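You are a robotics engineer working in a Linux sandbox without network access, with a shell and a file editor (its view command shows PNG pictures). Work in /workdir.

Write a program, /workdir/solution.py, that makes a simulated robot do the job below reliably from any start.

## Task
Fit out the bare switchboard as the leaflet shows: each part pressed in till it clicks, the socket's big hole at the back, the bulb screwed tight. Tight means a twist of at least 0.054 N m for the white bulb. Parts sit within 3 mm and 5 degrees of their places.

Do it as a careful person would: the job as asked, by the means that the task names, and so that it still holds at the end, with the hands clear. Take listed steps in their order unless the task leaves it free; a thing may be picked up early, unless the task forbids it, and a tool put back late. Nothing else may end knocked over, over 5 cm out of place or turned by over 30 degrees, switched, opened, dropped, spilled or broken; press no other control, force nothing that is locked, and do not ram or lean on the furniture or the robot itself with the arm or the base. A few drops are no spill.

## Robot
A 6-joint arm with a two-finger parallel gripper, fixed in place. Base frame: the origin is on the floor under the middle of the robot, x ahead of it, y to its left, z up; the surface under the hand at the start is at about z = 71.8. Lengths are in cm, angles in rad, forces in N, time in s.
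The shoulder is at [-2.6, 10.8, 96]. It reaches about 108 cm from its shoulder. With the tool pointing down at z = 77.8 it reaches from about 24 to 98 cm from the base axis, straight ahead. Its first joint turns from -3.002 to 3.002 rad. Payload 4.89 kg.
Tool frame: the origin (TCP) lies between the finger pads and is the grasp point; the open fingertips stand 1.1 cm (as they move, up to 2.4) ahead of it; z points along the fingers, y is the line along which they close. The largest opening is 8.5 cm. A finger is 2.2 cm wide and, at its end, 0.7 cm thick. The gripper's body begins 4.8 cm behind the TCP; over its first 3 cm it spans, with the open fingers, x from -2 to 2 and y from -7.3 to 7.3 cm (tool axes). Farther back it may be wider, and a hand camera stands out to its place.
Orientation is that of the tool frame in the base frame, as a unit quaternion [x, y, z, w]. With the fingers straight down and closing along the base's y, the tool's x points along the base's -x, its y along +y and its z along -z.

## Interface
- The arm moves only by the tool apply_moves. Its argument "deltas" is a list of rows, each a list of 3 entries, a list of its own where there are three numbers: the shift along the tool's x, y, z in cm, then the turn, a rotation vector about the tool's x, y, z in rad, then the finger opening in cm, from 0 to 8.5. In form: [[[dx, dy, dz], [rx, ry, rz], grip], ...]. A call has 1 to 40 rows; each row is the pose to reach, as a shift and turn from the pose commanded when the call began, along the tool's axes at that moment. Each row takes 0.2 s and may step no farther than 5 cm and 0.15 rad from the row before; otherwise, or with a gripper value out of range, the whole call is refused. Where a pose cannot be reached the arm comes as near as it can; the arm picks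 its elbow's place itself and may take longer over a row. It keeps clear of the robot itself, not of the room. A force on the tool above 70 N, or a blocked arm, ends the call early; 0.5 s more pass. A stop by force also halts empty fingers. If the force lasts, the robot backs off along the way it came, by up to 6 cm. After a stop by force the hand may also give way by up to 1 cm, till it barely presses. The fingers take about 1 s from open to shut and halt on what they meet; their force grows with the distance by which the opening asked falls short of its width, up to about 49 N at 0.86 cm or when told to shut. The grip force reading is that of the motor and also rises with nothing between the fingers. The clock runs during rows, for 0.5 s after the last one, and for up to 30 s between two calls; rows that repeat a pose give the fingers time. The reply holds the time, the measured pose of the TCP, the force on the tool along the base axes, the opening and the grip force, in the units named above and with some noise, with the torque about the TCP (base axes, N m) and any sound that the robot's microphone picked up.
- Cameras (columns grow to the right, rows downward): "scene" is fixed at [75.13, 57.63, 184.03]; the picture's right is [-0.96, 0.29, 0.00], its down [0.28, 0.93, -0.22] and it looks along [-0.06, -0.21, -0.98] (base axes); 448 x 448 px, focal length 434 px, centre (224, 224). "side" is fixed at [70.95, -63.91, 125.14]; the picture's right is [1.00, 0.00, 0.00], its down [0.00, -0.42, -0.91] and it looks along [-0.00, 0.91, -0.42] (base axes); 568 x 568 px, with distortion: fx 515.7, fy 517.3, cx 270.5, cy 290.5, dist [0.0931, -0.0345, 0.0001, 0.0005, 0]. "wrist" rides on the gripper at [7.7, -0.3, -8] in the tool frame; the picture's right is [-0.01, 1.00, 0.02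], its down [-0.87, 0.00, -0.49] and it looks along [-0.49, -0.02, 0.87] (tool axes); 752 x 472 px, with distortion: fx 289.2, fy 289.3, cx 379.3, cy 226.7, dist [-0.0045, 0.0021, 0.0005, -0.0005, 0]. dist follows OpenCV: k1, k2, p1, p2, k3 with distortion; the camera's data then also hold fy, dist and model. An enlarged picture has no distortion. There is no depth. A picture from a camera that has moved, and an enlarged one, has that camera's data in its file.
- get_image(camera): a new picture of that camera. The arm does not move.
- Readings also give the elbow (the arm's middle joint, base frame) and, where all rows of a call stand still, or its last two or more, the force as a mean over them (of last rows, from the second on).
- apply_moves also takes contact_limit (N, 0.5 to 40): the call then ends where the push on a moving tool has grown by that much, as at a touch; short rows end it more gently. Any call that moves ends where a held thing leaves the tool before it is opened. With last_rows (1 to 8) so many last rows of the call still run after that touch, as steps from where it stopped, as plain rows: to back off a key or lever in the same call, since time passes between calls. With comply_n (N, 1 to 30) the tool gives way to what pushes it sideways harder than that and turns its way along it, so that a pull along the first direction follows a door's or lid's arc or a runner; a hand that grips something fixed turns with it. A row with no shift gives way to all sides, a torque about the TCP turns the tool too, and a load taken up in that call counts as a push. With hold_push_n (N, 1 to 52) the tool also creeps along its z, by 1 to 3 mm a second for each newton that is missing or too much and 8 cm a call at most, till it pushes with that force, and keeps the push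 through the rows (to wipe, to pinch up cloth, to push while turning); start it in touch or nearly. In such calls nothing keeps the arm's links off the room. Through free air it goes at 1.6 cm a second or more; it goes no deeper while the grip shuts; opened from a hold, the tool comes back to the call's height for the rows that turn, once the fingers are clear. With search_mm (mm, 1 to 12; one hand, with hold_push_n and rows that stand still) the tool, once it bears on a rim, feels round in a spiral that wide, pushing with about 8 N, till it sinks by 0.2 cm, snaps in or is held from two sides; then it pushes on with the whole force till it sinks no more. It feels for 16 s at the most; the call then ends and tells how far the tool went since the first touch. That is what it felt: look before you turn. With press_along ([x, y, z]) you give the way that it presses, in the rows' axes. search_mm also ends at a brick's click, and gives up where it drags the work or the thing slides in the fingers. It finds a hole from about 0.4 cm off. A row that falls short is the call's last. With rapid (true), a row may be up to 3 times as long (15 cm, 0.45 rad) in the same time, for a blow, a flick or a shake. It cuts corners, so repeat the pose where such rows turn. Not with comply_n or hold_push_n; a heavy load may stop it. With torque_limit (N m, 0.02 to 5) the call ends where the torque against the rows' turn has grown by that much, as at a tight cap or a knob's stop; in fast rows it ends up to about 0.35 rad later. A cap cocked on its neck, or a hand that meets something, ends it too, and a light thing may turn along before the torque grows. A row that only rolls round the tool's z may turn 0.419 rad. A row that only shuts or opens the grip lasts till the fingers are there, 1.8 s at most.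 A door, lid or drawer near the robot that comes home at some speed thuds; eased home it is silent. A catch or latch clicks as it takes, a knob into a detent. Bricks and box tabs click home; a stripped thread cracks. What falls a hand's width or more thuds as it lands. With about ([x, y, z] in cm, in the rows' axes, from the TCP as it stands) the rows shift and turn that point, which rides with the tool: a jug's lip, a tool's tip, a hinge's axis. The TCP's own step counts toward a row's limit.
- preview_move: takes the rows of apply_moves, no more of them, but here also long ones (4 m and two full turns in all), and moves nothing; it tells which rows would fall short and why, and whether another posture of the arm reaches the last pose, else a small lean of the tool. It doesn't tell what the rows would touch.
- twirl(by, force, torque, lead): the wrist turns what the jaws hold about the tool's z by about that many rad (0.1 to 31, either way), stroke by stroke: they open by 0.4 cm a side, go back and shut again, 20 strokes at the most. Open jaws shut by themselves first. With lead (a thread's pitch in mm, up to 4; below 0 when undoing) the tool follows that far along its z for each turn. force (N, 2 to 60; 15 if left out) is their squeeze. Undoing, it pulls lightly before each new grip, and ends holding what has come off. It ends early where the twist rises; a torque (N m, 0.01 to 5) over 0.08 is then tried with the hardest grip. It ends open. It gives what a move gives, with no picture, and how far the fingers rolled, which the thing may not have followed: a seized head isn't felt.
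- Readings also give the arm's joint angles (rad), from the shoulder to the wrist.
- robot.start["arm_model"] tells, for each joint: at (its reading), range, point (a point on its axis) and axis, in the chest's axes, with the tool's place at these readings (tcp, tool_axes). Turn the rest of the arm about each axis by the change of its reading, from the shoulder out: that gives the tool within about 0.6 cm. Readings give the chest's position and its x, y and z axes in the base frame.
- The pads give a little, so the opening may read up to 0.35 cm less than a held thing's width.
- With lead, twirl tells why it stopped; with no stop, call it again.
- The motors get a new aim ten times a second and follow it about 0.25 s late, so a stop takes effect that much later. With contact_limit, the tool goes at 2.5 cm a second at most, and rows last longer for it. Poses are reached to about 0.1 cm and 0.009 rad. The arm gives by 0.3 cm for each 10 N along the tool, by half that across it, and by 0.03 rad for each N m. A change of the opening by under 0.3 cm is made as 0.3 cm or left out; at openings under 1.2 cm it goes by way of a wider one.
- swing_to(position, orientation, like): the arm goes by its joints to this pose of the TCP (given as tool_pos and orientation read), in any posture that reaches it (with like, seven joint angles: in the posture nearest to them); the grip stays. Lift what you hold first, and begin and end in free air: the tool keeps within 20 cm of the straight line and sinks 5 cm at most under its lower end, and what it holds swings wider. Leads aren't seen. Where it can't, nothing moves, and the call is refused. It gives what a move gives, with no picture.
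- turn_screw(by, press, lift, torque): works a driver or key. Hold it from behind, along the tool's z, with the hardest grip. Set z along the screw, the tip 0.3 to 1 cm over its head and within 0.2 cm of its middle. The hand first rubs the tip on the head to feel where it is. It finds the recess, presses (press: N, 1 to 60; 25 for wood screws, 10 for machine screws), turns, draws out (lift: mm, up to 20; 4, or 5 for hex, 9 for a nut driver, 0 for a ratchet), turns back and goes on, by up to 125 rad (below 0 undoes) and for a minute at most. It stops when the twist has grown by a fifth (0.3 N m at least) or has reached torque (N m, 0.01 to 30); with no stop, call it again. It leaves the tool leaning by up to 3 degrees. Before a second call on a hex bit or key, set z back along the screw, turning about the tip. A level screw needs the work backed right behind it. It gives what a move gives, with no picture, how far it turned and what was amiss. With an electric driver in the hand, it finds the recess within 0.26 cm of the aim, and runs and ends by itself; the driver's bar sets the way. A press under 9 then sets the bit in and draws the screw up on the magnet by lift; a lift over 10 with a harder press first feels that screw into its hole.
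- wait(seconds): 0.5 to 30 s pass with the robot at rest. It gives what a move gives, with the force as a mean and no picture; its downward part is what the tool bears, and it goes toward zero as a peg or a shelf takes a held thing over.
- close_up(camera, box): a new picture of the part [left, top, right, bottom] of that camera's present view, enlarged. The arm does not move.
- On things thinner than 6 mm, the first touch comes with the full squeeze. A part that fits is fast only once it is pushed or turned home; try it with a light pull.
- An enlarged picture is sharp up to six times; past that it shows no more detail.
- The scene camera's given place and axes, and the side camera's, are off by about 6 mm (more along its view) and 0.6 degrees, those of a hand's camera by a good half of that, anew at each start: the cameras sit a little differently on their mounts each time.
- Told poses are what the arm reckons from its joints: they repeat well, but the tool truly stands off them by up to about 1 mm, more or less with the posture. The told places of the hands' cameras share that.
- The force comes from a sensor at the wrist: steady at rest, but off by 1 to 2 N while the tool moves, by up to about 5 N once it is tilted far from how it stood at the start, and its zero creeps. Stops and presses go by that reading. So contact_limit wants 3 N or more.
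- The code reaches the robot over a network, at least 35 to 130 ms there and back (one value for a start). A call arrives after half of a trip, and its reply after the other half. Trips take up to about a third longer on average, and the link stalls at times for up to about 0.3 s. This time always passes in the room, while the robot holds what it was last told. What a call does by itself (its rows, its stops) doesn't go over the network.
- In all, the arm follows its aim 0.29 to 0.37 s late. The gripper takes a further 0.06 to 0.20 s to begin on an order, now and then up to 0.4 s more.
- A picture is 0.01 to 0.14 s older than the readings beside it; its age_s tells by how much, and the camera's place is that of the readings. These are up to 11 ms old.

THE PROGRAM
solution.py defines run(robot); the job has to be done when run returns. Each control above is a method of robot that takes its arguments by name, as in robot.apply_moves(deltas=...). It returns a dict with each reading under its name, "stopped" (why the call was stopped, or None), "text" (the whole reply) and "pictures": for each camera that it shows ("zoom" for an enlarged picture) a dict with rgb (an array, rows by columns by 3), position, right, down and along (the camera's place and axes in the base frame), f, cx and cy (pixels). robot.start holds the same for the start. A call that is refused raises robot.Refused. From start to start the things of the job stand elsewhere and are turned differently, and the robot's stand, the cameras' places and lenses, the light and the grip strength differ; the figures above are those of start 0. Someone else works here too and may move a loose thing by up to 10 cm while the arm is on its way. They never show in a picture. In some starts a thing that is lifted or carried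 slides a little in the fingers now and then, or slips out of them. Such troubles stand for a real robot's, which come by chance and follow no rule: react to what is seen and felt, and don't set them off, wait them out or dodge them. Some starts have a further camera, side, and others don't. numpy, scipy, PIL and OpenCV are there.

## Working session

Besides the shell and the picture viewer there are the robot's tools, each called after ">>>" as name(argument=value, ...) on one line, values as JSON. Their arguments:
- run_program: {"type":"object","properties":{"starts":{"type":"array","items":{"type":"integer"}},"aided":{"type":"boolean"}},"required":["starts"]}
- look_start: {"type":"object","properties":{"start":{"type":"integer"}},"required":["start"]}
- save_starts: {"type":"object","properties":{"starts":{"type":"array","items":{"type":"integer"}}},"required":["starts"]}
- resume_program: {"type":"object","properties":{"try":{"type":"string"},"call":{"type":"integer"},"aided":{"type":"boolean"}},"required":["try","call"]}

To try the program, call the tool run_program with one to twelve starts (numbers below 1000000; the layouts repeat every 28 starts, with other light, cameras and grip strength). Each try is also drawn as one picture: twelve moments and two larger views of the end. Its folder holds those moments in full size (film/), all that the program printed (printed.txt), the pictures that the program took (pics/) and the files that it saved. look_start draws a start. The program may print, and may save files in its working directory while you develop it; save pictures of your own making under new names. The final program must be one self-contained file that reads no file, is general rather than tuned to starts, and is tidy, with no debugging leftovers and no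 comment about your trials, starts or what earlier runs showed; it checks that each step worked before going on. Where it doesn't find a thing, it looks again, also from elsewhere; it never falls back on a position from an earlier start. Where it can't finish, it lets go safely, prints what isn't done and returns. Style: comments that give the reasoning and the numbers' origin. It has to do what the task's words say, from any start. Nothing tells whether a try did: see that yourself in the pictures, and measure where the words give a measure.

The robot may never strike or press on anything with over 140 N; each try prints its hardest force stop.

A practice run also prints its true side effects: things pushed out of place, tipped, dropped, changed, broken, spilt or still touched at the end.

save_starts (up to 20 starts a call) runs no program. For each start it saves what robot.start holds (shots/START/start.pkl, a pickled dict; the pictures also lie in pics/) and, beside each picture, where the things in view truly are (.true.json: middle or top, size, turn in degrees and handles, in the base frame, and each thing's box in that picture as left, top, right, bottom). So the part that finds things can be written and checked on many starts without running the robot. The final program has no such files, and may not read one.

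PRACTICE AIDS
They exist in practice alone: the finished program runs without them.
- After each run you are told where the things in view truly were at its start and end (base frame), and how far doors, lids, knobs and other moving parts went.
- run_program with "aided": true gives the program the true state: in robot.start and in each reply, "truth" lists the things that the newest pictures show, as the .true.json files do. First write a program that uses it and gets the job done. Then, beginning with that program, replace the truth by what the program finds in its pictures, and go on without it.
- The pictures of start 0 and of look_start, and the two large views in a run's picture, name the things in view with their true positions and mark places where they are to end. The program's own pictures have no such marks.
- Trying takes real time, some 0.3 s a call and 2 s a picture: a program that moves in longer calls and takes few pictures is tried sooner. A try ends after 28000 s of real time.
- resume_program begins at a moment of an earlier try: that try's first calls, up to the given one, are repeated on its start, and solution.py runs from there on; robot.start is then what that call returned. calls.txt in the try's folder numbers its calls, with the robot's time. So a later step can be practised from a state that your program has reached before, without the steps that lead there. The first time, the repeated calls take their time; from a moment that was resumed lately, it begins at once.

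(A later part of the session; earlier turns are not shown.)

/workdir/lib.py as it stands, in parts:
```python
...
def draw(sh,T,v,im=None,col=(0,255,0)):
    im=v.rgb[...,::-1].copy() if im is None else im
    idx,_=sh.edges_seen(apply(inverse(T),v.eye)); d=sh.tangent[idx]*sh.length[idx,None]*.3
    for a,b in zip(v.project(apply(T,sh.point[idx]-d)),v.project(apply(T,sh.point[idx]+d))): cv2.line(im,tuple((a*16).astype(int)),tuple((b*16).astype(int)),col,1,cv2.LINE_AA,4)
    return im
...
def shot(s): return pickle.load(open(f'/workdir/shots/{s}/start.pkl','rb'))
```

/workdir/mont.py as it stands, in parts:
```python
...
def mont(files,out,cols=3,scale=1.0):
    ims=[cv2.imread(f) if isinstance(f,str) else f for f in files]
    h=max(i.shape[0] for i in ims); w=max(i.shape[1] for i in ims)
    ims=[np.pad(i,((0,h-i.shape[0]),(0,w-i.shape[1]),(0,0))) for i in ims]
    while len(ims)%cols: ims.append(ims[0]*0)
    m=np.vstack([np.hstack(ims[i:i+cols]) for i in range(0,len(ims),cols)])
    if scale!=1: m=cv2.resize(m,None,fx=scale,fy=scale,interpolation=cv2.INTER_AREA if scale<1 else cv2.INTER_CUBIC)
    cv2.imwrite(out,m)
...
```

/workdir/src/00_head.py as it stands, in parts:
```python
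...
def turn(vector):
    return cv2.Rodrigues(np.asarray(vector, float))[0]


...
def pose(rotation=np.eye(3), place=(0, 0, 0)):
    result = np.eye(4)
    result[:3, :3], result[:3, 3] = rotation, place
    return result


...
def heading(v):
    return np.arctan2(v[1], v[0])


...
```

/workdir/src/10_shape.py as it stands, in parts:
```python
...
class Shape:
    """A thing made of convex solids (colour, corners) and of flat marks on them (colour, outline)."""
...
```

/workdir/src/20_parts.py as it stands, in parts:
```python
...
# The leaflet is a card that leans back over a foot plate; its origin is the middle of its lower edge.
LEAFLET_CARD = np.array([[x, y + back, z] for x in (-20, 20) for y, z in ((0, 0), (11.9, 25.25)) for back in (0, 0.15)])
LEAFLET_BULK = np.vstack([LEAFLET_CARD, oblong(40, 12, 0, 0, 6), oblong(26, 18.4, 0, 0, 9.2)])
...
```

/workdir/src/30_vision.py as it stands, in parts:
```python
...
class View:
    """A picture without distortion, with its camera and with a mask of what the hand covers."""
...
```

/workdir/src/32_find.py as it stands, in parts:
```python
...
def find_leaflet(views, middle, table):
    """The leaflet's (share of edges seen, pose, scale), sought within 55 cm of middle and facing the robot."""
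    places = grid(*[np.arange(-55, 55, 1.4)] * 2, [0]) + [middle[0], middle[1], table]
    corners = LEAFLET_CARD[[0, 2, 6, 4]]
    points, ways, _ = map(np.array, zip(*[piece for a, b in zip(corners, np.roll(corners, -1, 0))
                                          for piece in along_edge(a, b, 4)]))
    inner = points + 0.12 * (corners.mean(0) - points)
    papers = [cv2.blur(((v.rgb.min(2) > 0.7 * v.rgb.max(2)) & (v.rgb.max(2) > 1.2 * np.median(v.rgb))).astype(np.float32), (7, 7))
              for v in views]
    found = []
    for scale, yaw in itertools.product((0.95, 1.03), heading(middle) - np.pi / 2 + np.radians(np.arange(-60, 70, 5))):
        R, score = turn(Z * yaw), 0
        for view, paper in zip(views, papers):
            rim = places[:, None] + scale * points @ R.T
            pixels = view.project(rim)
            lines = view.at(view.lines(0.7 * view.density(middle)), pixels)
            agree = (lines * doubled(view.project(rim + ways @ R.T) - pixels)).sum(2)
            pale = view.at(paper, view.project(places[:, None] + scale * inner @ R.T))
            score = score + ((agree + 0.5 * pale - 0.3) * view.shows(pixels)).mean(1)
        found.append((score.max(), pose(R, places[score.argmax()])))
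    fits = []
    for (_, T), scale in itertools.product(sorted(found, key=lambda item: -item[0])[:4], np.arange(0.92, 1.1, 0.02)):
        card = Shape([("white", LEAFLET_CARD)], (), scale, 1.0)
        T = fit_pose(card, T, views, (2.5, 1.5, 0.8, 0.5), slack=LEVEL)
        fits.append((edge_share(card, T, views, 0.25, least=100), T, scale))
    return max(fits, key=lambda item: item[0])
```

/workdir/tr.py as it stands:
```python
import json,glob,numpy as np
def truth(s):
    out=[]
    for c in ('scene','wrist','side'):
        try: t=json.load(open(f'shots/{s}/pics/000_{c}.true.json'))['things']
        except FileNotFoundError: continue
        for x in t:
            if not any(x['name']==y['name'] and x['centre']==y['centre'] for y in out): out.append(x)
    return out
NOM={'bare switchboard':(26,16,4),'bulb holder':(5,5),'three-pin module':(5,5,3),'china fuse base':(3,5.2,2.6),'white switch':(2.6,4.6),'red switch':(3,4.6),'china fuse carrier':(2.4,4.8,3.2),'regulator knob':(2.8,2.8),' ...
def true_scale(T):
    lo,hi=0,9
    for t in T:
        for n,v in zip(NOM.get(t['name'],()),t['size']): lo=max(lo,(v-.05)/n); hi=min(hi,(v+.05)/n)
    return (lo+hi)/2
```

```bash
cd /workdir && cat src/40_arm.py src/45_ground.py lib.py mont.py exp/t1.py
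```

```text
# ------------------------------------------------------------------ the arm


class Arm:
    """Absolute moves on top of the robot's relative rows, and the kinematics of its elbow-up posture."""

    ROW_SHIFT, ROW_TURN = 4.5, 0.135  # a row may step 5 cm and 0.15 rad
    LEAST_BEND = 0.3  # a straighter elbow gains under 1 cm and follows poorly

    def __init__(self, robot):
        self.robot, self.state, self.opening = robot, robot.start, WIDE_OPEN
        self.aim = self.pose
        model = robot.start["arm_model"]
        point, axis = np.array(model["point"]), np.array(model["axis"])
        self.base = point[0] + robot.start["chest position"]
        self.limits = np.array(model["range"]) + [0.06, -0.06]
        self.limits[2] = 0  # the readings list a joint that this arm lacks
        self.upper, self.fore = (norm(np.cross(point[i + 1] - point[i], axis[1])) for i in (2, 3))
        self.aside = (point[5] - point[0]) @ axis[1]
        self.wrist = abs((point[6] - point[5]) @ axis[5])
        self.hand = (model["tcp"] - point[5]) @ axis[6]

    @property
    def pose(self):
        return pose(Rotation.from_quat(self.state["orientation"]).as_matrix(), self.state["tool_pos"])

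    @property
    def width(self):
        return self.state["grip_width"]

    @property
    def force(self):
        return np.array(self.state.get("mean force", self.state["contact_force"]))

    def joints(self, T, strict=True):
        """The joint angles for a tool pose; None if it is out of reach, unless the nearest ones are asked for."""
        wrist = T[:3, 3] - self.hand * T[:3, 2] - self.base
        pan = heading(wrist) - np.arcsin(min(1, self.aside / norm(wrist[:2])))
        out, side = np.array([np.cos(pan), np.sin(pan), 0]), np.array([-np.sin(pan), np.cos(pan), 0])
        link = unit(np.cross(T[:3, 2], side))
        far, up = (wrist - self.wrist * link) @ out, (wrist - self.wrist * link)[2]
        bend = np.arccos(np.clip((far ** 2 + up ** 2 - self.upper ** 2 - self.fore ** 2) / (2 * self.upper * self.fore), -1, 1))
        lift = np.arctan2(far, up) - np.arctan2(self.fore * np.sin(bend), self.upper + self.fore * np.cos(bend))
        q = np.array([pan, lift, 0, bend, lift + bend + np.arctan2(link[2], link @ out),
                      np.arccos(np.clip(T[:3, 2] @ side, -1, 1)), np.arctan2(link @ T[:3, 1], -link @ T[:3, 0])])
        within = (q >= self.limits[:, 0]).all() and (q <= self.limits[:, 1]).all()
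        # With the hand near the wrist's own axis, small turns of the tool need large ones of the joints.
        return q if not strict or (within and bend > self.LEAST_BEND and np.sin(q[5]) > 0.45) else None

    def orientation(self, q):
        out, side = np.array([np.cos(q[0]), np.sin(q[0]), 0]), np.array([-np.sin(q[0]), np.cos(q[0]), 0])
        rise = q[4] - q[1] - q[3]
        link = np.cos(rise) * out + np.sin(rise) * Z
        z = np.cross(side, link) * np.sin(q[5]) + side * np.cos(q[5])
        return np.column_stack([-link, np.cross(link, z), z]) @ turn(Z * q[6])

    def links(self, T):
        """Points along the axes of the wrist and the forearm, which are all within 6 cm of their axes."""
        q = self.joints(T, strict=False)
        out, side = np.array([np.cos(q[0]), np.sin(q[0]), 0]), np.array([-np.sin(q[0]), np.cos(q[0]), 0])
        third = T[:3, 3] - self.hand * T[:3, 2]
        second = third - self.wrist * unit(np.cross(T[:3, 2], side))
        first = second - self.aside * side
        elbow = self.base + self.upper * (np.sin(q[1]) * out + np.cos(q[1]) * Z)
        return np.vstack([np.linspace(a, b, n) for a, b, n in ((third, second, 3), (second, first, 4), (first, elbow, 8))])

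    def line(self, A, B, step=ROW_SHIFT):
        """Rows from A to B: the TCP goes straight, and the tool turns the way that its joints allow."""
        qa, qb = self.joints(A, strict=False), self.joints(B, strict=False)
        turns = [self.orientation(q) for q in np.linspace(qa, qb, 9)]
        angle = 8 * max(norm(turn_vector(a.T @ b)) for a, b in zip(turns, turns[1:]))
        n = int(max(norm(B[:3, 3] - A[:3, 3]) / step, angle / self.ROW_TURN)) + 1
        return [pose(self.orientation(qa + (qb - qa) * t), A[:3, 3] + (B - A)[:3, 3] * t) for t in np.arange(1, n) / n] + [B]

    def call(self, name, **arguments):
        self.state = getattr(self.robot, name)(**arguments)
        self.aim = self.pose
        return self.state

    def follow(self, poses, **options):
        """Go through the poses. Returns why the robot stopped, or None."""
        for i in range(0, len(poses), 22):  # 22 rows turn by less than pi, so their rotation vectors stay smooth
            start, goal = self.aim, poses[i:i + 22][-1]
            steps = [inverse(start) @ T for T in poses[i:i + 22]]
            rows = [[T[:3, 3].round(4).tolist(), turn_vector(T).round(5).tolist(), self.opening] for T in steps]
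            if self.call("apply_moves", deltas=rows, **options)["stopped"] or "hold_push_n" in options:
                break
            # Rows count from the pose last commanded, which is not told. Unloaded, the tool stays within a
            # millimetre of it, so the measured pose slowly corrects the one reckoned here.
            off = np.r_[turn_vector(self.pose @ inverse(goal)), (self.pose - goal)[:3, 3]]
            share = 0 if norm(self.force) > 4 else 1 if norm(off[3:]) > 0.25 or norm(off[:3]) > 0.025 else 0.2
            self.aim = shifted(turned(goal, share * off[:3], goal[:3, 3]), share * off[3:])
        return self.state["stopped"]

    def move(self, T, step=ROW_SHIFT, **options):
        return self.follow(self.line(self.aim, T, step), **options)

    def stay(self, rows=2, **options):
        return self.follow([self.aim] * rows, **options)

    def jaws(self, opening):
        self.opening = float(np.clip(opening, 0, WIDE_OPEN))
        self.stay()


# ------------------------------------------------------------------ what is in the way


class Ground:
    """The height of everything on the table, as a map. What is clear of it can also be reached from above."""

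    CELL, HALF = 0.15, 480

    def __init__(self, middle, solids, known):
        """solids are the corners of convex things; known are points round the part of the counter that was seen."""
        self.origin = middle[:2] - self.HALF * self.CELL
        outside = np.ones((2 * self.HALF,) * 2, np.uint8)
        cv2.fillConvexPoly(outside, cv2.convexHull(self.cells(known, clip=False).astype(np.int32)), 0)
        # Behind the work stand jars and a stove, which are not mapped: the ground there is taken to rise steeply.
        beyond = cv2.distanceTransform(outside, cv2.DIST_L2, 3) * self.CELL
        self.exact = (middle[2] + np.clip(2.5 * (beyond - 3), 0, 12.5)).astype(np.float32)
        for corners in solids:
            self.add(corners)
        self.tight = cv2.dilate(self.exact, np.ones((3, 3)))  # grown sideways by 1.5 mm
        self.wide = cv2.dilate(self.exact, cv2.getStructuringElement(cv2.MORPH_ELLIPSE, (11, 11)))  # by 7.5 mm

    def cells(self, points, clip=True):
        cells = np.rint((points[..., :2] - self.origin) / self.CELL).astype(int)
        return np.clip(cells, 0, 2 * self.HALF - 1) if clip else cells

    def add(self, corners):
        planes = np.unique(ConvexHull(corners).equations.round(5), axis=0)
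        (x0, y0), (x1, y1) = self.cells(corners).min(0), self.cells(corners).max(0) + 1
        flat = np.dstack(np.meshgrid(np.arange(x0, x1), np.arange(y0, y1))) * self.CELL + self.origin
        up = planes[:, 2] >= 0
        bound = -(flat @ planes[:, :2].T + planes[:, 3]) / np.where(up, np.maximum(planes[:, 2], 1e-7), planes[:, 2])
        top, bottom = bound[..., up].min(2), bound[..., ~up].max(2)
        window = self.exact[y0:y1, x0:x1]
        window[...] = np.where(top >= bottom, np.maximum(window, top), window)

    def gaps(self, points, heights):
        cells = self.cells(points)
        return points[..., 2] - heights[cells[..., 1], cells[..., 0]]

    def hand_gap(self, T, opening):
        """How far the hand could sink before it comes too near to something; the fingers may come nearer."""
        fingers, rest = hand_points(round(opening, 1))
        return min(self.gaps(apply(T, fingers), self.tight).min() - 0.1, self.gaps(apply(T, rest), self.wide).min() - 0.5)

    def arm_gap(self, links):
        skin = links[:, None] + 6 * unit(grid((-1, 0, 1), (-1, 0, 1), (-1, 0)))
        return self.gaps(skin, self.wide).min()


import glob,pickle,sys,time,json
for _f in sorted(glob.glob('/workdir/src/*.py')): exec(compile(open(_f).read(),_f,'exec'))
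from mont import mont
from tr import truth,true_scale
np.set_printoptions(precision=2,suppress=True,linewidth=200)
cv2.setNumThreads(1)
TN={'three-pin module':'socket','china fuse base':'fuse base','fan regulator':'regulator','china fuse carrier':'fuse carrier','regulator knob':'knob','blue adaptor':'adaptor','white bulb':'bulb'}
def draw(sh,T,v,im=None,col=(0,255,0)):
    im=v.rgb[...,::-1].copy() if im is None else im
    idx,_=sh.edges_seen(apply(inverse(T),v.eye)); d=sh.tangent[idx]*sh.length[idx,None]*.3
    for a,b in zip(v.project(apply(T,sh.point[idx]-d)),v.project(apply(T,sh.point[idx]+d))): cv2.line(im,tuple((a*16).astype(int)),tuple((b*16).astype(int)),col,1,cv2.LINE_AA,4)
    return im
class Fake:
    def __init__(s,start): s.start=start
def shot(s): return pickle.load(open(f'/workdir/shots/{s}/start.pkl','rb'))
import sys,cv2,numpy as np
def mont(files,out,cols=3,scale=1.0):
    ims=[cv2.imread(f) if isinstance(f,str) else f for f in files]
    h=max(i.shape[0] for i in ims); w=max(i.shape[1] for i in ims)
    ims=[np.pad(i,((0,h-i.shape[0]),(0,w-i.shape[1]),(0,0))) for i in ims]
    while len(ims)%cols: ims.append(ims[0]*0)
    m=np.vstack([np.hstack(ims[i:i+cols]) for i in range(0,len(ims),cols)])
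    if scale!=1: m=cv2.resize(m,None,fx=scale,fy=scale,interpolation=cv2.INTER_AREA if scale<1 else cv2.INTER_CUBIC)
    cv2.imwrite(out,m)
if __name__=='__main__':
    mont(sys.argv[4:],sys.argv[1],int(sys.argv[2]),float(sys.argv[3]))
from lib import *
ims=[]
for s in range(40):
    d=shot(s); b=truth(s)[0]; v=View(d['pictures']['scene']); t=time.time()
    C=find_outlines(v,[oblong(26,16,0)]+BOARD_HOLES,np.array([65,35,75.8]),45,(.94,1,1.06),np.radians(np.arange(0,360,4)))
    F=[]
    for T,k in C:
        sh=Shape(BOARD_SOLIDS,BOARD_MARKS,k,.6); T=fit_pose(sh,T,[v],(1,.6,.4),slack=(.003,.003,.2,2,2,5)); F.append((edge_share(sh,T,[v],.15),T,k))
    q,T,k=max(F,key=lambda f:f[0]); t1=time.time()-t; c=v.on_level(v.project(T[:3,3]),75.8)
    a=Arm(Fake(d)); sc=b['size'][0]/26; B=pose(turn(Z*np.radians(b['yaw'])),b['centre'][:2]+[b['foot_top_z'][1]]); u=unit((B[:3,3]-a.base)*[1,1,0])
    pull=[next(p for p in np.arange(-15,15,.5) if a.joints(pose(DOWN,apply(B,np.array(seat)*sc)+Z*h-u*p)) is not None) for (n,seat),h in ((STEPS[1],6),(STEPS[11],8.5))]
    ql,L,kl=find_leaflet([v],c,71.8)
    print(s,round(q,2),(c-b['centre'])[:2],round(np.degrees(heading(T[:,0]))-b['yaw']),'pull',np.array(pull),'leaf',round(ql,2),'%.1f %.1f'%(t1,time.time()-t),end=' || ' if s%2==0 else '\n')
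    xs,ys=np.meshgrid(np.linspace(-21,21,190),np.linspace(1.03,-.03,132)); px=v.project(apply(L,np.dstack([xs,ys*11.9,ys*25.25])*kl)).astype('f4'); ims.append(cv2.remap(v.rgb[...,::-1],px[...,0],px[...,1],cv2.INTER_CUBIC))
mont(ims,'v/a.png',8)
```

```bash
cd /workdir && cat exp/x.py exp/e4.py
```

```text
import pickle,time
np.set_printoptions(precision=3,suppress=True,linewidth=200)
TN={'three-pin module':'socket','china fuse base':'fuse base','fan regulator':'regulator','china fuse carrier':'fuse carrier','regulator knob':'knob','blue adaptor':'adaptor','white bulb':'bulb'}
def say(r,tag=''): print('>>',tag,' | '.join(l for l in r['text'].split('\n') if not l.startswith(('chest','elbow','joint','orient','ft_'))))
class Rig:
    def __init__(s,robot):
        s.a=Arm(robot); s.r=robot; s.mount=np.eye(4); s.pics=[]
        s.w=robot.get_image(camera='wrist')['pictures']['wrist']; s.cam=inverse(s.a.pose)@camera_pose(s.w)
    def zoom(s,P,rad,tag=''):
        d=apply(inverse(s.a.pose@s.cam),P); w=s.w; u=np.array([w['cx'],w['cy']])+w['f']*d[:2]/d[2]; m=min(236,rad*w['f']/d[2]); m=np.array([m*752/472,m]); u=np.clip(u,m,[752,472]-m)
        p=s.r.close_up(camera='wrist',box=[int(v) for v in np.r_[u-m,u+m]])['pictures']['zoom']; s.pics.append(dict(p,tag=tag,tool=s.a.pose,grip=s.a.width)); v=View(p,s.mount)
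        if tag!='held':
            for lo,hi in hand_boxes(s.a.width)[:12]: v.cover(apply(s.a.pose,grid(*zip(lo-.1,hi+.1))))
        return v
    def view(s,P,dist,yaw,pitch=0,off=0):
        R=turn(Z*yaw)@DOWN@turn(Y*pitch); d=R@s.cam[:3,:3]@np.array([0,-np.sin(off),np.cos(off)]); T=pose(R,P-d*dist-R@s.cam[:3,3])
        if s.a.joints(T) is None: return False
        s.a.move(T); s.a.stay(1); return True
def run(robot):
    g=Rig(robot); a=g.a; st=robot.start
    #(a.pose),st['joint angles'],a.orientation(a.joints(a.pose)).ravel(),a.upper,a.fore,a.aside,a.wrist,a.hand)
    b=st['truth'][0]; s=b['size'][0]/26; B=pose(turn(Z*np.radians(b['yaw'])),b['centre'][:2]+[b['foot_top_z'][1]])
    a.move(pose(turn(Z*.8)@DOWN,apply(B,[-3,0,7]))); tr=robot.get_image(camera='wrist')['truth']; b=tr[0]; B=pose(turn(Z*np.radians(b['yaw'])),b['centre'][:2]+[b['foot_top_z'][1]]); vs=[]
    for yaw,h in ((.8,7),(.8,24),(-.8,10),(-2.3,10),(2.4,10)):
        a.move(pose(turn(Z*yaw)@DOWN,apply(B,[-3,-3*(h>20),h]))); a.stay(1); vs.append(g.zoom(B[:3,3],12,'board'))
    x=np.zeros(11)
    def unpack(x): return shifted(turned(B,Z*x[0],B[:3,3]),x[1:4]),pose(turn(x[4:7]),x[7:10]),1+x[10]
    for reach in (1,.6,.3,.15,.1):
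        T,M,k=unpack(x)
        for v in vs: v.pose=v.told@M
        sh=Shape(BOARD_SOLIDS,BOARD_MARKS,s*k,.5); E=[Edges(sh,T,v,reach) for v in vs]
        def res(x):
            T,M,k2=unpack(x); r=np.concatenate([e.errors(T,e.view.told@M,k2/k) for e in E])/(reach/5); w=np.concatenate([e.strength*e.length/e.length.sum() for e in E])*20
            return np.r_[np.sign(r)*np.sqrt(w*np.log1p(r*r)),x[4:7]/.007,x[7:10]/.35]
        x=least_squares(res,x).x
    B,M,k=unpack(x); print('cal',x,s*k*26)
    a.move(pose(turn(Z*.8)@DOWN,apply(B,[-3,-.5,6])))
    a.jaws(0); R=B[:3,:3]@turn(Z*np.pi/2)@DOWN; a.move(pose(R,apply(B,[-1,-.5,3.8])))
    a.move(pose(R,apply(B,[-1,-.5,1])),step=.15,contact_limit=4); dz=a.pose[2,3]-B[2,3]-tip_reach(0); a.move(pose(R,apply(B,[-3,0,12])))
    B=shifted(B,Z*dz); M=M.copy(); M[:3,3]+=g.cam[:3,:3].T@(-Z*dz); print(dz,B[:3,3],M[:3,3]); g.mount=M; s*=k
    board=Shape(BOARD_SOLIDS,BOARD_MARKS,s,.4); things=[dict(t,name=TN.get(t['name'],t['name'])) for t in st['truth']]; done=[]
    for name,seat in STEPS:
        t=[t for t in things if t['name']==name][0]; things.remove(t)
        if t['tilt']>5: continue
        K=KINDS[name]; sh=Shape(K['solids'],K['marks'],s,.2); print('==',name,a.state['time'])
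        R=turn(Z*np.radians(t['yaw'])); T=pose(R,t['centre']-R@sh.middle); a.jaws(8.5); vs=[]
        for yaw,pitch in ((-.5,-.2),(.8,0)):
            if g.view(np.array(t['centre']),20,yaw,pitch): vs.append(g.zoom(np.array(t['centre']),6))
        T=fit_pose(sh,T,vs,(.4,.2,.1,.07))
        ax,w,hl,z0,z1=K['grips'][1 if name=='socket' else 0]; w*=s; ax=X if ax is None else ax
        tipz=z0*s+.12 if name!='bulb' else 3.9*s
        for flip in (1,-1):
            G=pose(np.column_stack([np.cross(flip*ax,-Z),flip*ax,-Z]),Z*(tipz+tip_reach(w))); S=B@pose(place=np.array(seat)*s)
            if K['folds']==0: T=pose(B[:3,:3],T[:3,3])
            if a.joints(T@G) is not None and a.joints(S@G) is not None and (K['folds']!=0 or flip<0) and not (K['folds']==1 and G[0,0]>0): break
        if K['folds']>1 and G[1,0]>0: S=S@pose(turn(Z*np.pi))
        a.opening=w+1.2; a.move(shifted(T@G,Z*5)); a.move(T@G,contact_limit=6); a.jaws(0 if name!='bulb' else w-.3); print('grip',w,a.width,a.state['grasp_force'],a.force)
        a.move(shifted(a.aim,Z*2),.5); a.move(shifted(a.aim,Z*10)); H=inverse(G)
        a.move(shifted(S@G,Z*10)); d=K['depth']*s; a.move(shifted(S@G,Z*(d+.5))); a.stay()
        v=g.zoom(apply(a.pose@H,sh.middle),5,'held'); tool=v.told@inverse(g.cam)
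        P=fit_pose(sh,tool@H,[v],(.3,.15,.08,.05),slack=(.02,.1,.02,.3,.1,.3),axes=tool[:3,:3]); D=inverse(tool)@P@inverse(H); print('inhand',turn_vector(D),(inverse(tool)@P)[:3,3]-H[:3,3]); H=inverse(tool)@P
        v=g.zoom(apply(a.pose@H,sh.middle),15,'hover')
        B2=fit_pose(board,B,[v],(.3,.15,.08),[(sh,P)]+[(x,B@y) for x,y in done]); D=inverse(B)@B2; print('board',turn_vector(D),apply(B2,np.array(seat)*s)-apply(B,np.array(seat)*s))
        S=B2@inverse(B)@S; B=pose(turn(Z*heading(B2[:,0])),[B2[0,3],B2[1,3],B[2,3]])
        if K['folds']==0: S=pose(turn_onto(P[:3,2],S[:3,2])@P[:3,:3],S[:3,3])
        a.move(shifted(S@inverse(H),Z*(d+.2))); a.stay(); f0=a.force
        def rep(tag):
            D=inverse(S)@a.pose@H; print('  ',tag,D[:3,3].round(2),turn_vector(D),(a.force-f0).round(1),a.width,a.state['time'],[l for l in a.state['text'].split('\n') if not l.startswith(('chest','elbow','joint','orient','ft_','time','tool_pos','contact','mean','grip','grasp','stopped in'))])
        rep('hover')
        a.move(S@inverse(H),step=.2,contact_limit=5); rep('touch')
        if (inverse(S)@a.pose@H)[2,3]>d-.25: a.stay(5,hold_push_n=10,search_mm=3); rep('search')
        if name=='bulb':
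            for i in range(2): say(a.call('twirl',by=10,force=20,torque=.07,lead=2)); rep('twirl') if 0 else print((inverse(S)@a.pose@H)[:3,3])
        else:
          for F in (12,22,32,45):
            a.stay(6,hold_push_n=F); rep(F)
            if 'click' in a.state['text']: break
        a.jaws(w+.8); a.move(shifted(a.pose,Z*3),1); a.move(shifted(a.pose,Z*7)); v=g.zoom(apply(S,sh.middle),6,'after'); P=fit_pose(sh,S,[v],(.4,.2,.1,.06),slack=(.01,.01,.02,.02,.02,1)); print('   after',(inverse(S)@P)[:3,3])
        done.append((sh,inverse(B)@S))
    pickle.dump(dict(B=B,M=M,s=s,pics=g.pics,truth=st['truth']),open('data.pkl','wb'))
```

```bash
cd /workdir && cat > env.sh <<'E'
export OMP_NUM_THREADS=1 OPENBLAS_NUM_THREADS=1 PYTHONPATH=$PYTHONPATH:/workdir
cd /workdir
E
. ./env.sh && cat tr.py && time python3 exp/t1.py
```

```text
import json,glob,numpy as np
def truth(s):
    out=[]
    for c in ('scene','wrist','side'):
        try: t=json.load(open(f'shots/{s}/pics/000_{c}.true.json'))['things']
        except FileNotFoundError: continue
        for x in t:
            if not any(x['name']==y['name'] and x['centre']==y['centre'] for y in out): out.append(x)
    return out
NOM={'bare switchboard':(26,16,4),'bulb holder':(5,5),'three-pin module':(5,5,3),'china fuse base':(3,5.2,2.6),'white switch':(2.6,4.6),'red switch':(3,4.6),'china fuse carrier':(2.4,4.8,3.2),'regulator knob':(2.8,2.8),'fittings board':(31,22)}
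def true_scale(T):
    lo,hi=0,9
    for t in T:
        for n,v in zip(NOM.get(t['name'],()),t['size']): lo=max(lo,(v-.05)/n); hi=min(hi,(v+.05)/n)
    return (lo+hi)/2
0 0.82 [-0.77  1.03] -1 pull [-11. -15.] leaf 0.72 1.4 4.0 || 1 0.87 [-1.26  0.  ] -1 pull [-13.  -14.5] leaf 0.69 1.4 4.0
2 0.78 [0.23 0.58] 0 pull [-10. -14.] leaf 0.66 1.4 4.1 || 3 0.92 [1.07 0.33] -1 pull [-3.5 -2.5] leaf 0.7 1.5 4.2
4 0.89 [ 1.   -1.64] 0 pull [-5.  -4.5] leaf 0.65 1.5 4.4 || 5 0.85 [-0.58 -0.02] 0 pull [-4.5 -7. ] leaf 0.74 1.6 4.6
6 0.85 [ 2.83 -0.19] -1 pull [-1.  -4.5] leaf 0.78 1.6 4.6 || 7 0.76 [0.2  0.97] -1 pull [2.5 3. ] leaf 0.68 1.6 4.6
8 0.78 [ 0.16 -1.13] 0 pull [-1.  -4.5] leaf 0.65 1.6 4.5 || 9 0.91 [-0.57  0.07] -1 pull [ -5.5 -15. ] leaf 0.63 1.6 4.7
10 0.9 [-1.19  0.68] 0 pull [-2.5 -5. ] leaf 0.61 1.6 4.5 || 11 0.72 [1.36 0.03] 0 pull [-4.5 -7.5] leaf 0.74 1.6 4.4
12 0.83 [ 0.46 -0.51] 0 pull [-4.5 -8.5] leaf 0.76 1.5 4.5 || 13 0.91 [-0.59 -0.01] -1 pull [-15.   0.] leaf 0.68 1.6 4.5
14 0.9 [-0.35  0.44] 1 pull [-10. -13.] leaf 0.73 1.5 4.3 || 15 0.84 [-1.5   0.77] 0 pull [ 0.  -5.5] leaf 0.73 1.5 4.3
16 0.71 [-0.74  0.06] 0 pull [-0.5 -6. ] leaf 0.71 1.5 4.4 || 17 0.75 [ 1.48 -0.16] 0 pull [ -6.5 -12.5] leaf 0.77 1.6 4.4
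18 0.81 [ 0.65 -0.42] 1 pull [-1.5 -3. ] leaf 0.63 1.6 4.4 || 19 0.66 [ 0.16 -0.4 ] 0 pull [-11.5 -15. ] leaf 0.7 1.6 4.4
20 0.84 [1.38 0.13] 0 pull [ 0.5 -1.5] leaf 0.65 1.5 4.3 || 21 0.79 [-1.19 -0.15] 1 pull [6.  2.5] leaf 0.75 1.6 4.5
22 0.8 [0.5  0.78] 0 pull [-1.5 -6. ] leaf 0.72 1.5 4.4 || 23 0.86 [0.54 0.  ] -1 pull [4.  3.5] leaf 0.77 1.5 4.4
24 0.86 [0.62 0.11] 0 pull [ -7.5 -12.5] leaf 0.86 1.6 4.3 || 25 0.79 [-0.59  0.18] 0 pull [-4. -9.] leaf 0.75 1.5 4.4
26 0.82 [-0.17 -1.35] 0 pull [-4.5 -6. ] leaf 0.65 1.5 4.3 || 27 0.84 [ 0.11 -1.38] 1 pull [-12.5 -15. ] leaf 0.7 1.5 4.2
28 0.84 [-0.53  1.96] 0 pull [-11. -15.] leaf 0.7 1.4 4.1 || 29 0.86 [ 1.37 -0.56] 0 pull [-13.  -14.5] leaf 0.77 1.4 4.2
30 0.75 [-0.06 -1.46] 0 pull [-10. -14.] leaf 0.75 1.5 4.4 || 31 0.91 [-0.64  0.86] -1 pull [-3.5 -2.5] leaf 0.74 1.6 4.3
32 0.8 [0.23 0.16] 0 pull [-5.  -4.5] leaf 0.76 1.5 4.5 || 33 0.83 [0.91 0.57] 1 pull [-4.5 -7.5] leaf 0.7 1.6 4.6
34 0.87 [0.09 0.07] 0 pull [-1.  -4.5] leaf 0.67 1.5 4.4 || 35 0.89 [0.08 0.5 ] 0 pull [2.5 3. ] leaf 0.73 1.6 4.5
36 0.77 [-0.36  0.07] 0 pull [-1.  -4.5] leaf 0.84 1.5 4.4 || 37 0.75 [-0.35 -0.73] 0 pull [ -5.5 -15. ] leaf 0.74 1.6 4.4
38 0.81 [ 1.88 -1.39] 0 pull [-2.5 -4.5] leaf 0.62 1.5 4.3 || 39 0.88 [-2.7   0.23] 0 pull [-4.5 -7.5] leaf 0.65 1.5 4.3
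real	2m55.665s
user	2m44.752s
sys	0m10.746s
```

View /workdir/v/a.png

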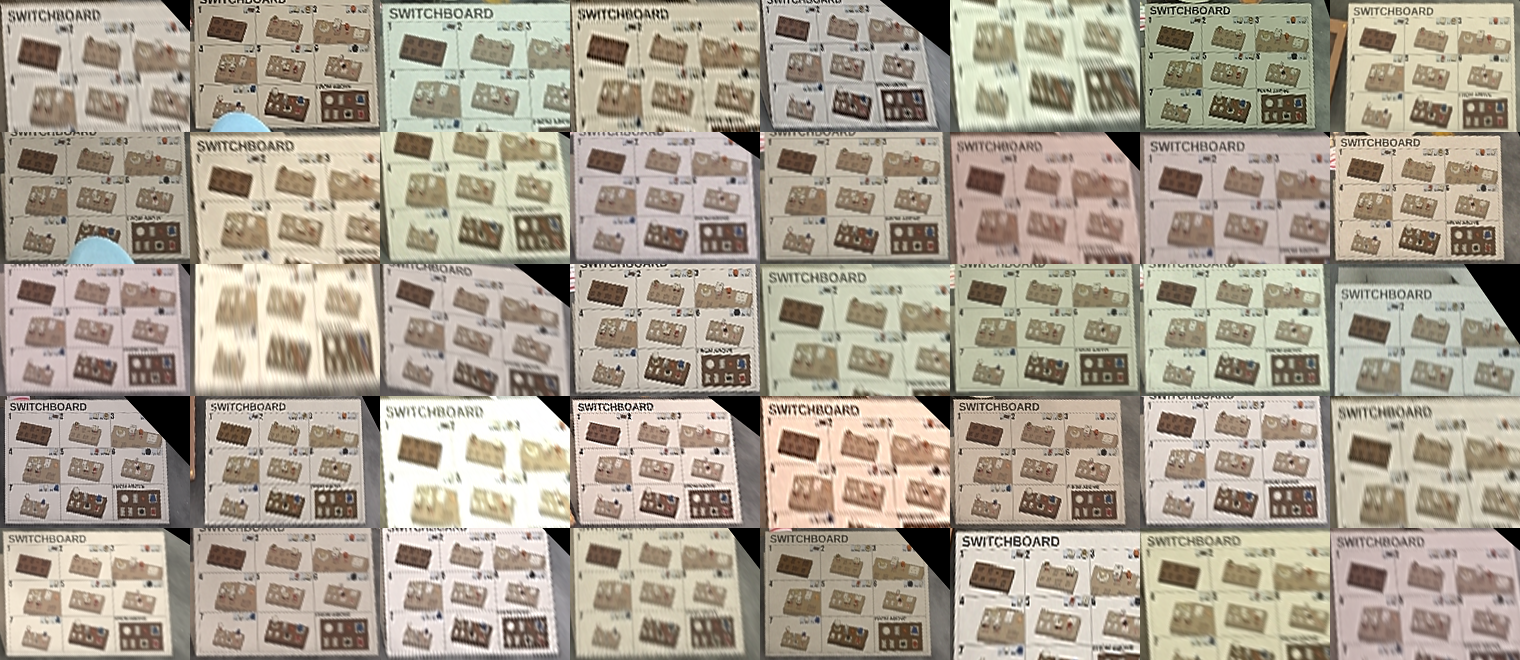

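View /workdir/start0/pics/000_scene.png

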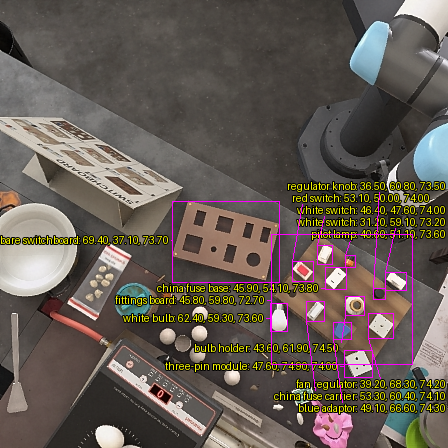

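```bash
. /workdir/env.sh && sed -i 's/itertools.product((0.95, 1.03), heading/itertools.product(np.arange(0.94, 1.5, 0.07), heading/; s/found.append((score.max(), pose(R, places\[score.argmax()\])))/found.append((score.max(), pose(R, places[score.argmax()]), scale))/; s/for (_, T), scale in itertools.product(sorted(found, key=lambda item: -item\[0\])\[:4\], np.arange(0.92, 1.1, 0.02)):/for (_, T, rough), change in itertools.product(sorted(found, key=lambda item: -item[0])[:4], np.linspace(-0.04, 0.04, 5)):\n        scale = rough + change/' src/32_find.py && cat > exp/t2.py <<'E'
from lib import *
from multiprocessing import Pool
def f(s):
    d=shot(s); b=truth(s)[0]; v=View(d['pictures']['scene']); t=time.time()
    ql,L,kl=find_leaflet([v],np.array(b['centre']),b['foot_top_z'][0])
    B=pose(turn(Z*np.radians(b['yaw'])),b['centre'])
    print(s,round(ql,2),round(kl,2),L[:2,3],round(np.degrees(heading(L[:,0]))),'%.1f'%(time.time()-t),flush=True)
    return cv2.resize(draw(Shape([('white',LEAFLET_CARD)],(),kl,2),L,v),(300,300),interpolation=cv2.INTER_AREA)
with Pool(2) as p: ims=p.map(f,range(28))
mont(ims,'v/a.png',6)
E
time python3 exp/t2.py | sort -n | paste - -
```

```text
0 0.73 0.9 [86.82  7.56] -48 10.4	1 0.7 0.94 [84.82  6.73] -65 10.0
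2 0.68 1.04 [90.9  13.72] -39 10.2	3 0.72 0.92 [100.44   0.62] -49 9.8
4 0.65 0.94 [92.87  0.33] -52 10.2	5 0.72 0.9 [96.17  9.27] -43 10.4
6 0.77 1.05 [98.53  8.82] -55 10.0	7 0.68 1.05 [97.15  9.55] -54 10.0
8 0.65 1.01 [88.22 13.1 ] -55 9.6	9 0.53 1.1 [89.98 12.32] -41 9.4
10 0.63 0.9 [93.14  2.73] -53 9.9	11 0.75 1.03 [97.84  2.28] -50 10.1
12 0.74 0.99 [91.81 16.74] -54 9.8	13 0.68 0.97 [96.21  5.66] -55 9.2
14 0.76 0.9 [87.8  17.93] -51 9.7	15 0.71 1.1 [97.86 15.17] -53 9.9
16 0.7 1.1 [95.49 12.45] -47 10.5	17 0.77 0.9 [91.3  -7.62] -59 10.3
18 0.62 1.08 [100.99  -2.65] -57 10.4	19 0.72 0.97 [86.24 16.5 ] -55 9.5
20 0.63 1.06 [95.69 16.22] -52 11.0	21 0.75 1.01 [103.37   0.91] -56 10.5
22 0.72 0.99 [99.28 11.12] -51 10.4	23 0.77 0.9 [98.87 25.37] -47 9.8
24 0.81 0.99 [87.48  7.44] -52 9.7	25 0.65 1.05 [91.5  12.54] -41 10.1
26 0.65 0.97 [96.29  3.48] -63 10.5	27 0.7 1.12 [90.91  0.54] -49 10.5
real	2m41.516s
user	4m7.759s
sys	0m32.823s
```

View /workdir/v/a.png

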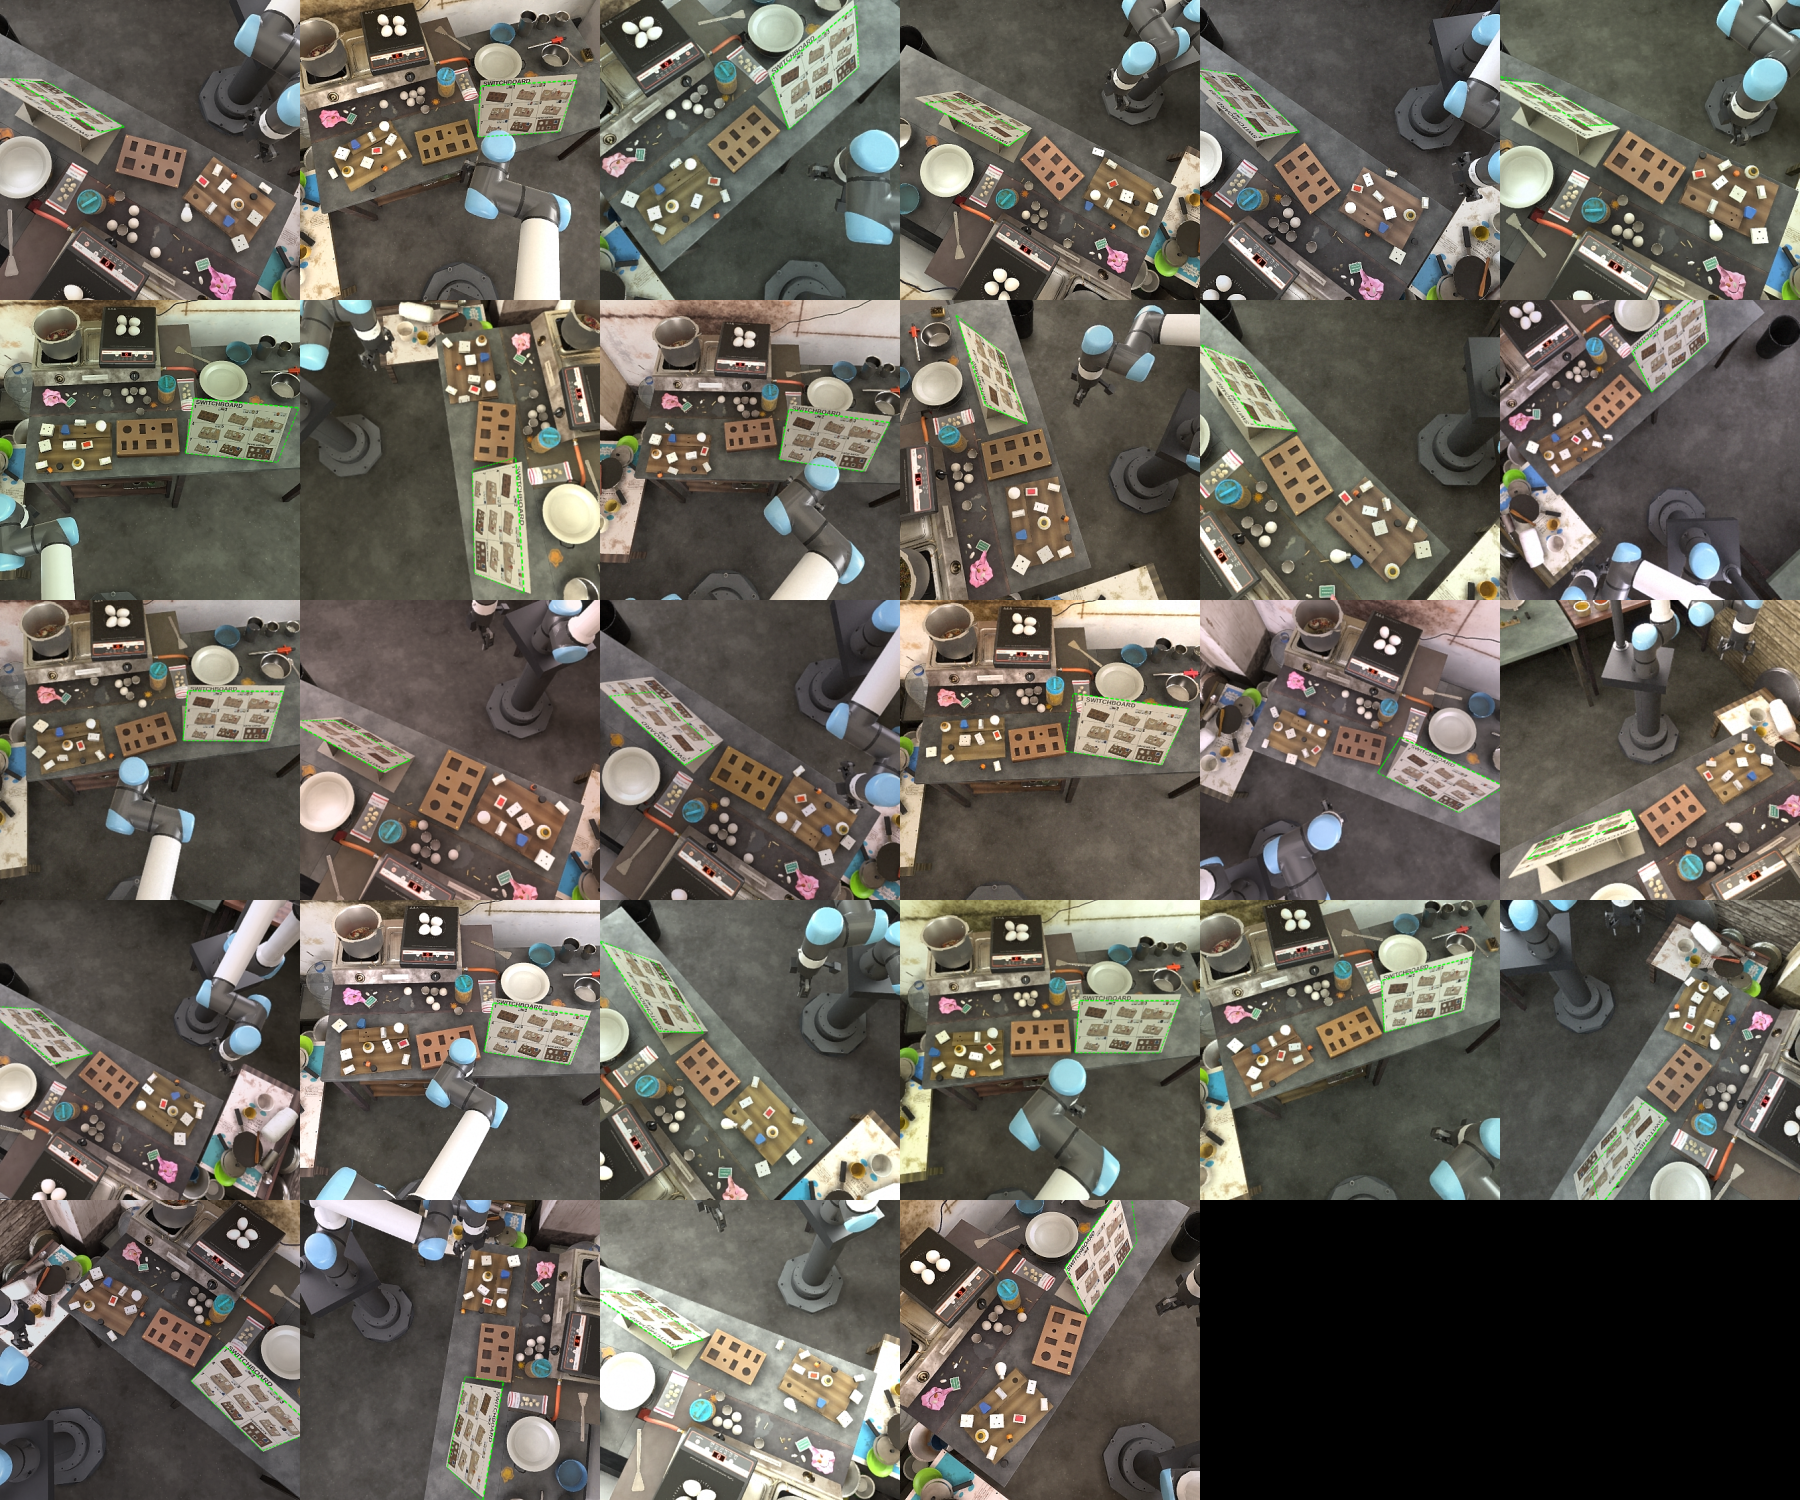

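```bash
. /workdir/env.sh && sed -i 's/np.arange(0.94, 1.5, 0.07), heading/(0.95, 1.0, 1.05), heading/' src/32_find.py && sed -i 's/(11.9, 25.25)/(12.8, 27.2)/' src/20_parts.py && time python3 exp/t2.py | sort -n | paste - - -
```

```text
0 0.73 0.96 [90.63  7.16] -48 4.1	1 0.73 0.95 [84.86  6.49] -64 4.3	2 0.8 1.05 [91.08 13.63] -39 4.3
3 0.7 0.96 [99.88 -0.39] -49 4.5	4 0.69 0.97 [92.92  0.34] -52 4.3	5 0.7 0.97 [97.23 12.04] -43 4.6
6 0.87 0.98 [97.73  9.89] -55 4.6	7 0.82 1.07 [98.27  8.03] -54 4.6	8 0.7 1.02 [88.39 12.94] -54 4.5
9 0.64 0.99 [87.2  13.02] -43 4.6	10 0.65 0.96 [93.4   2.35] -52 4.2	11 0.88 1.04 [97.94  2.18] -50 4.2
12 0.82 1.01 [92.08 16.5 ] -53 4.8	13 0.69 0.93 [95.39  6.35] -55 4.5	14 0.83 1.09 [85.5  12.84] -51 4.3
15 0.84 1.0 [98.94 13.61] -53 4.0	16 0.83 1.04 [97.62 10.08] -47 4.1	17 0.76 1.02 [94.22 -8.49] -58 4.1
18 0.69 1.07 [100.03  -2.75] -61 4.2	19 0.81 0.98 [86.41 16.34] -54 4.0	20 0.68 1.05 [93.36 16.24] -50 4.0
21 0.8 1.02 [103.54   0.74] -56 3.9	22 0.78 1.0 [99.4  10.96] -51 4.1	23 0.82 1.09 [98.37 19.43] -47 4.1
24 0.91 1.0 [87.61  7.29] -52 4.0	25 0.83 1.04 [92.77 10.12] -41 4.0	26 0.65 0.96 [95.28  3.9 ] -62 4.0
27 0.73 1.02 [89.51  2.2 ] -49 4.0		
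real	1m7.844s
user	1m44.392s
sys	0m14.320s
```

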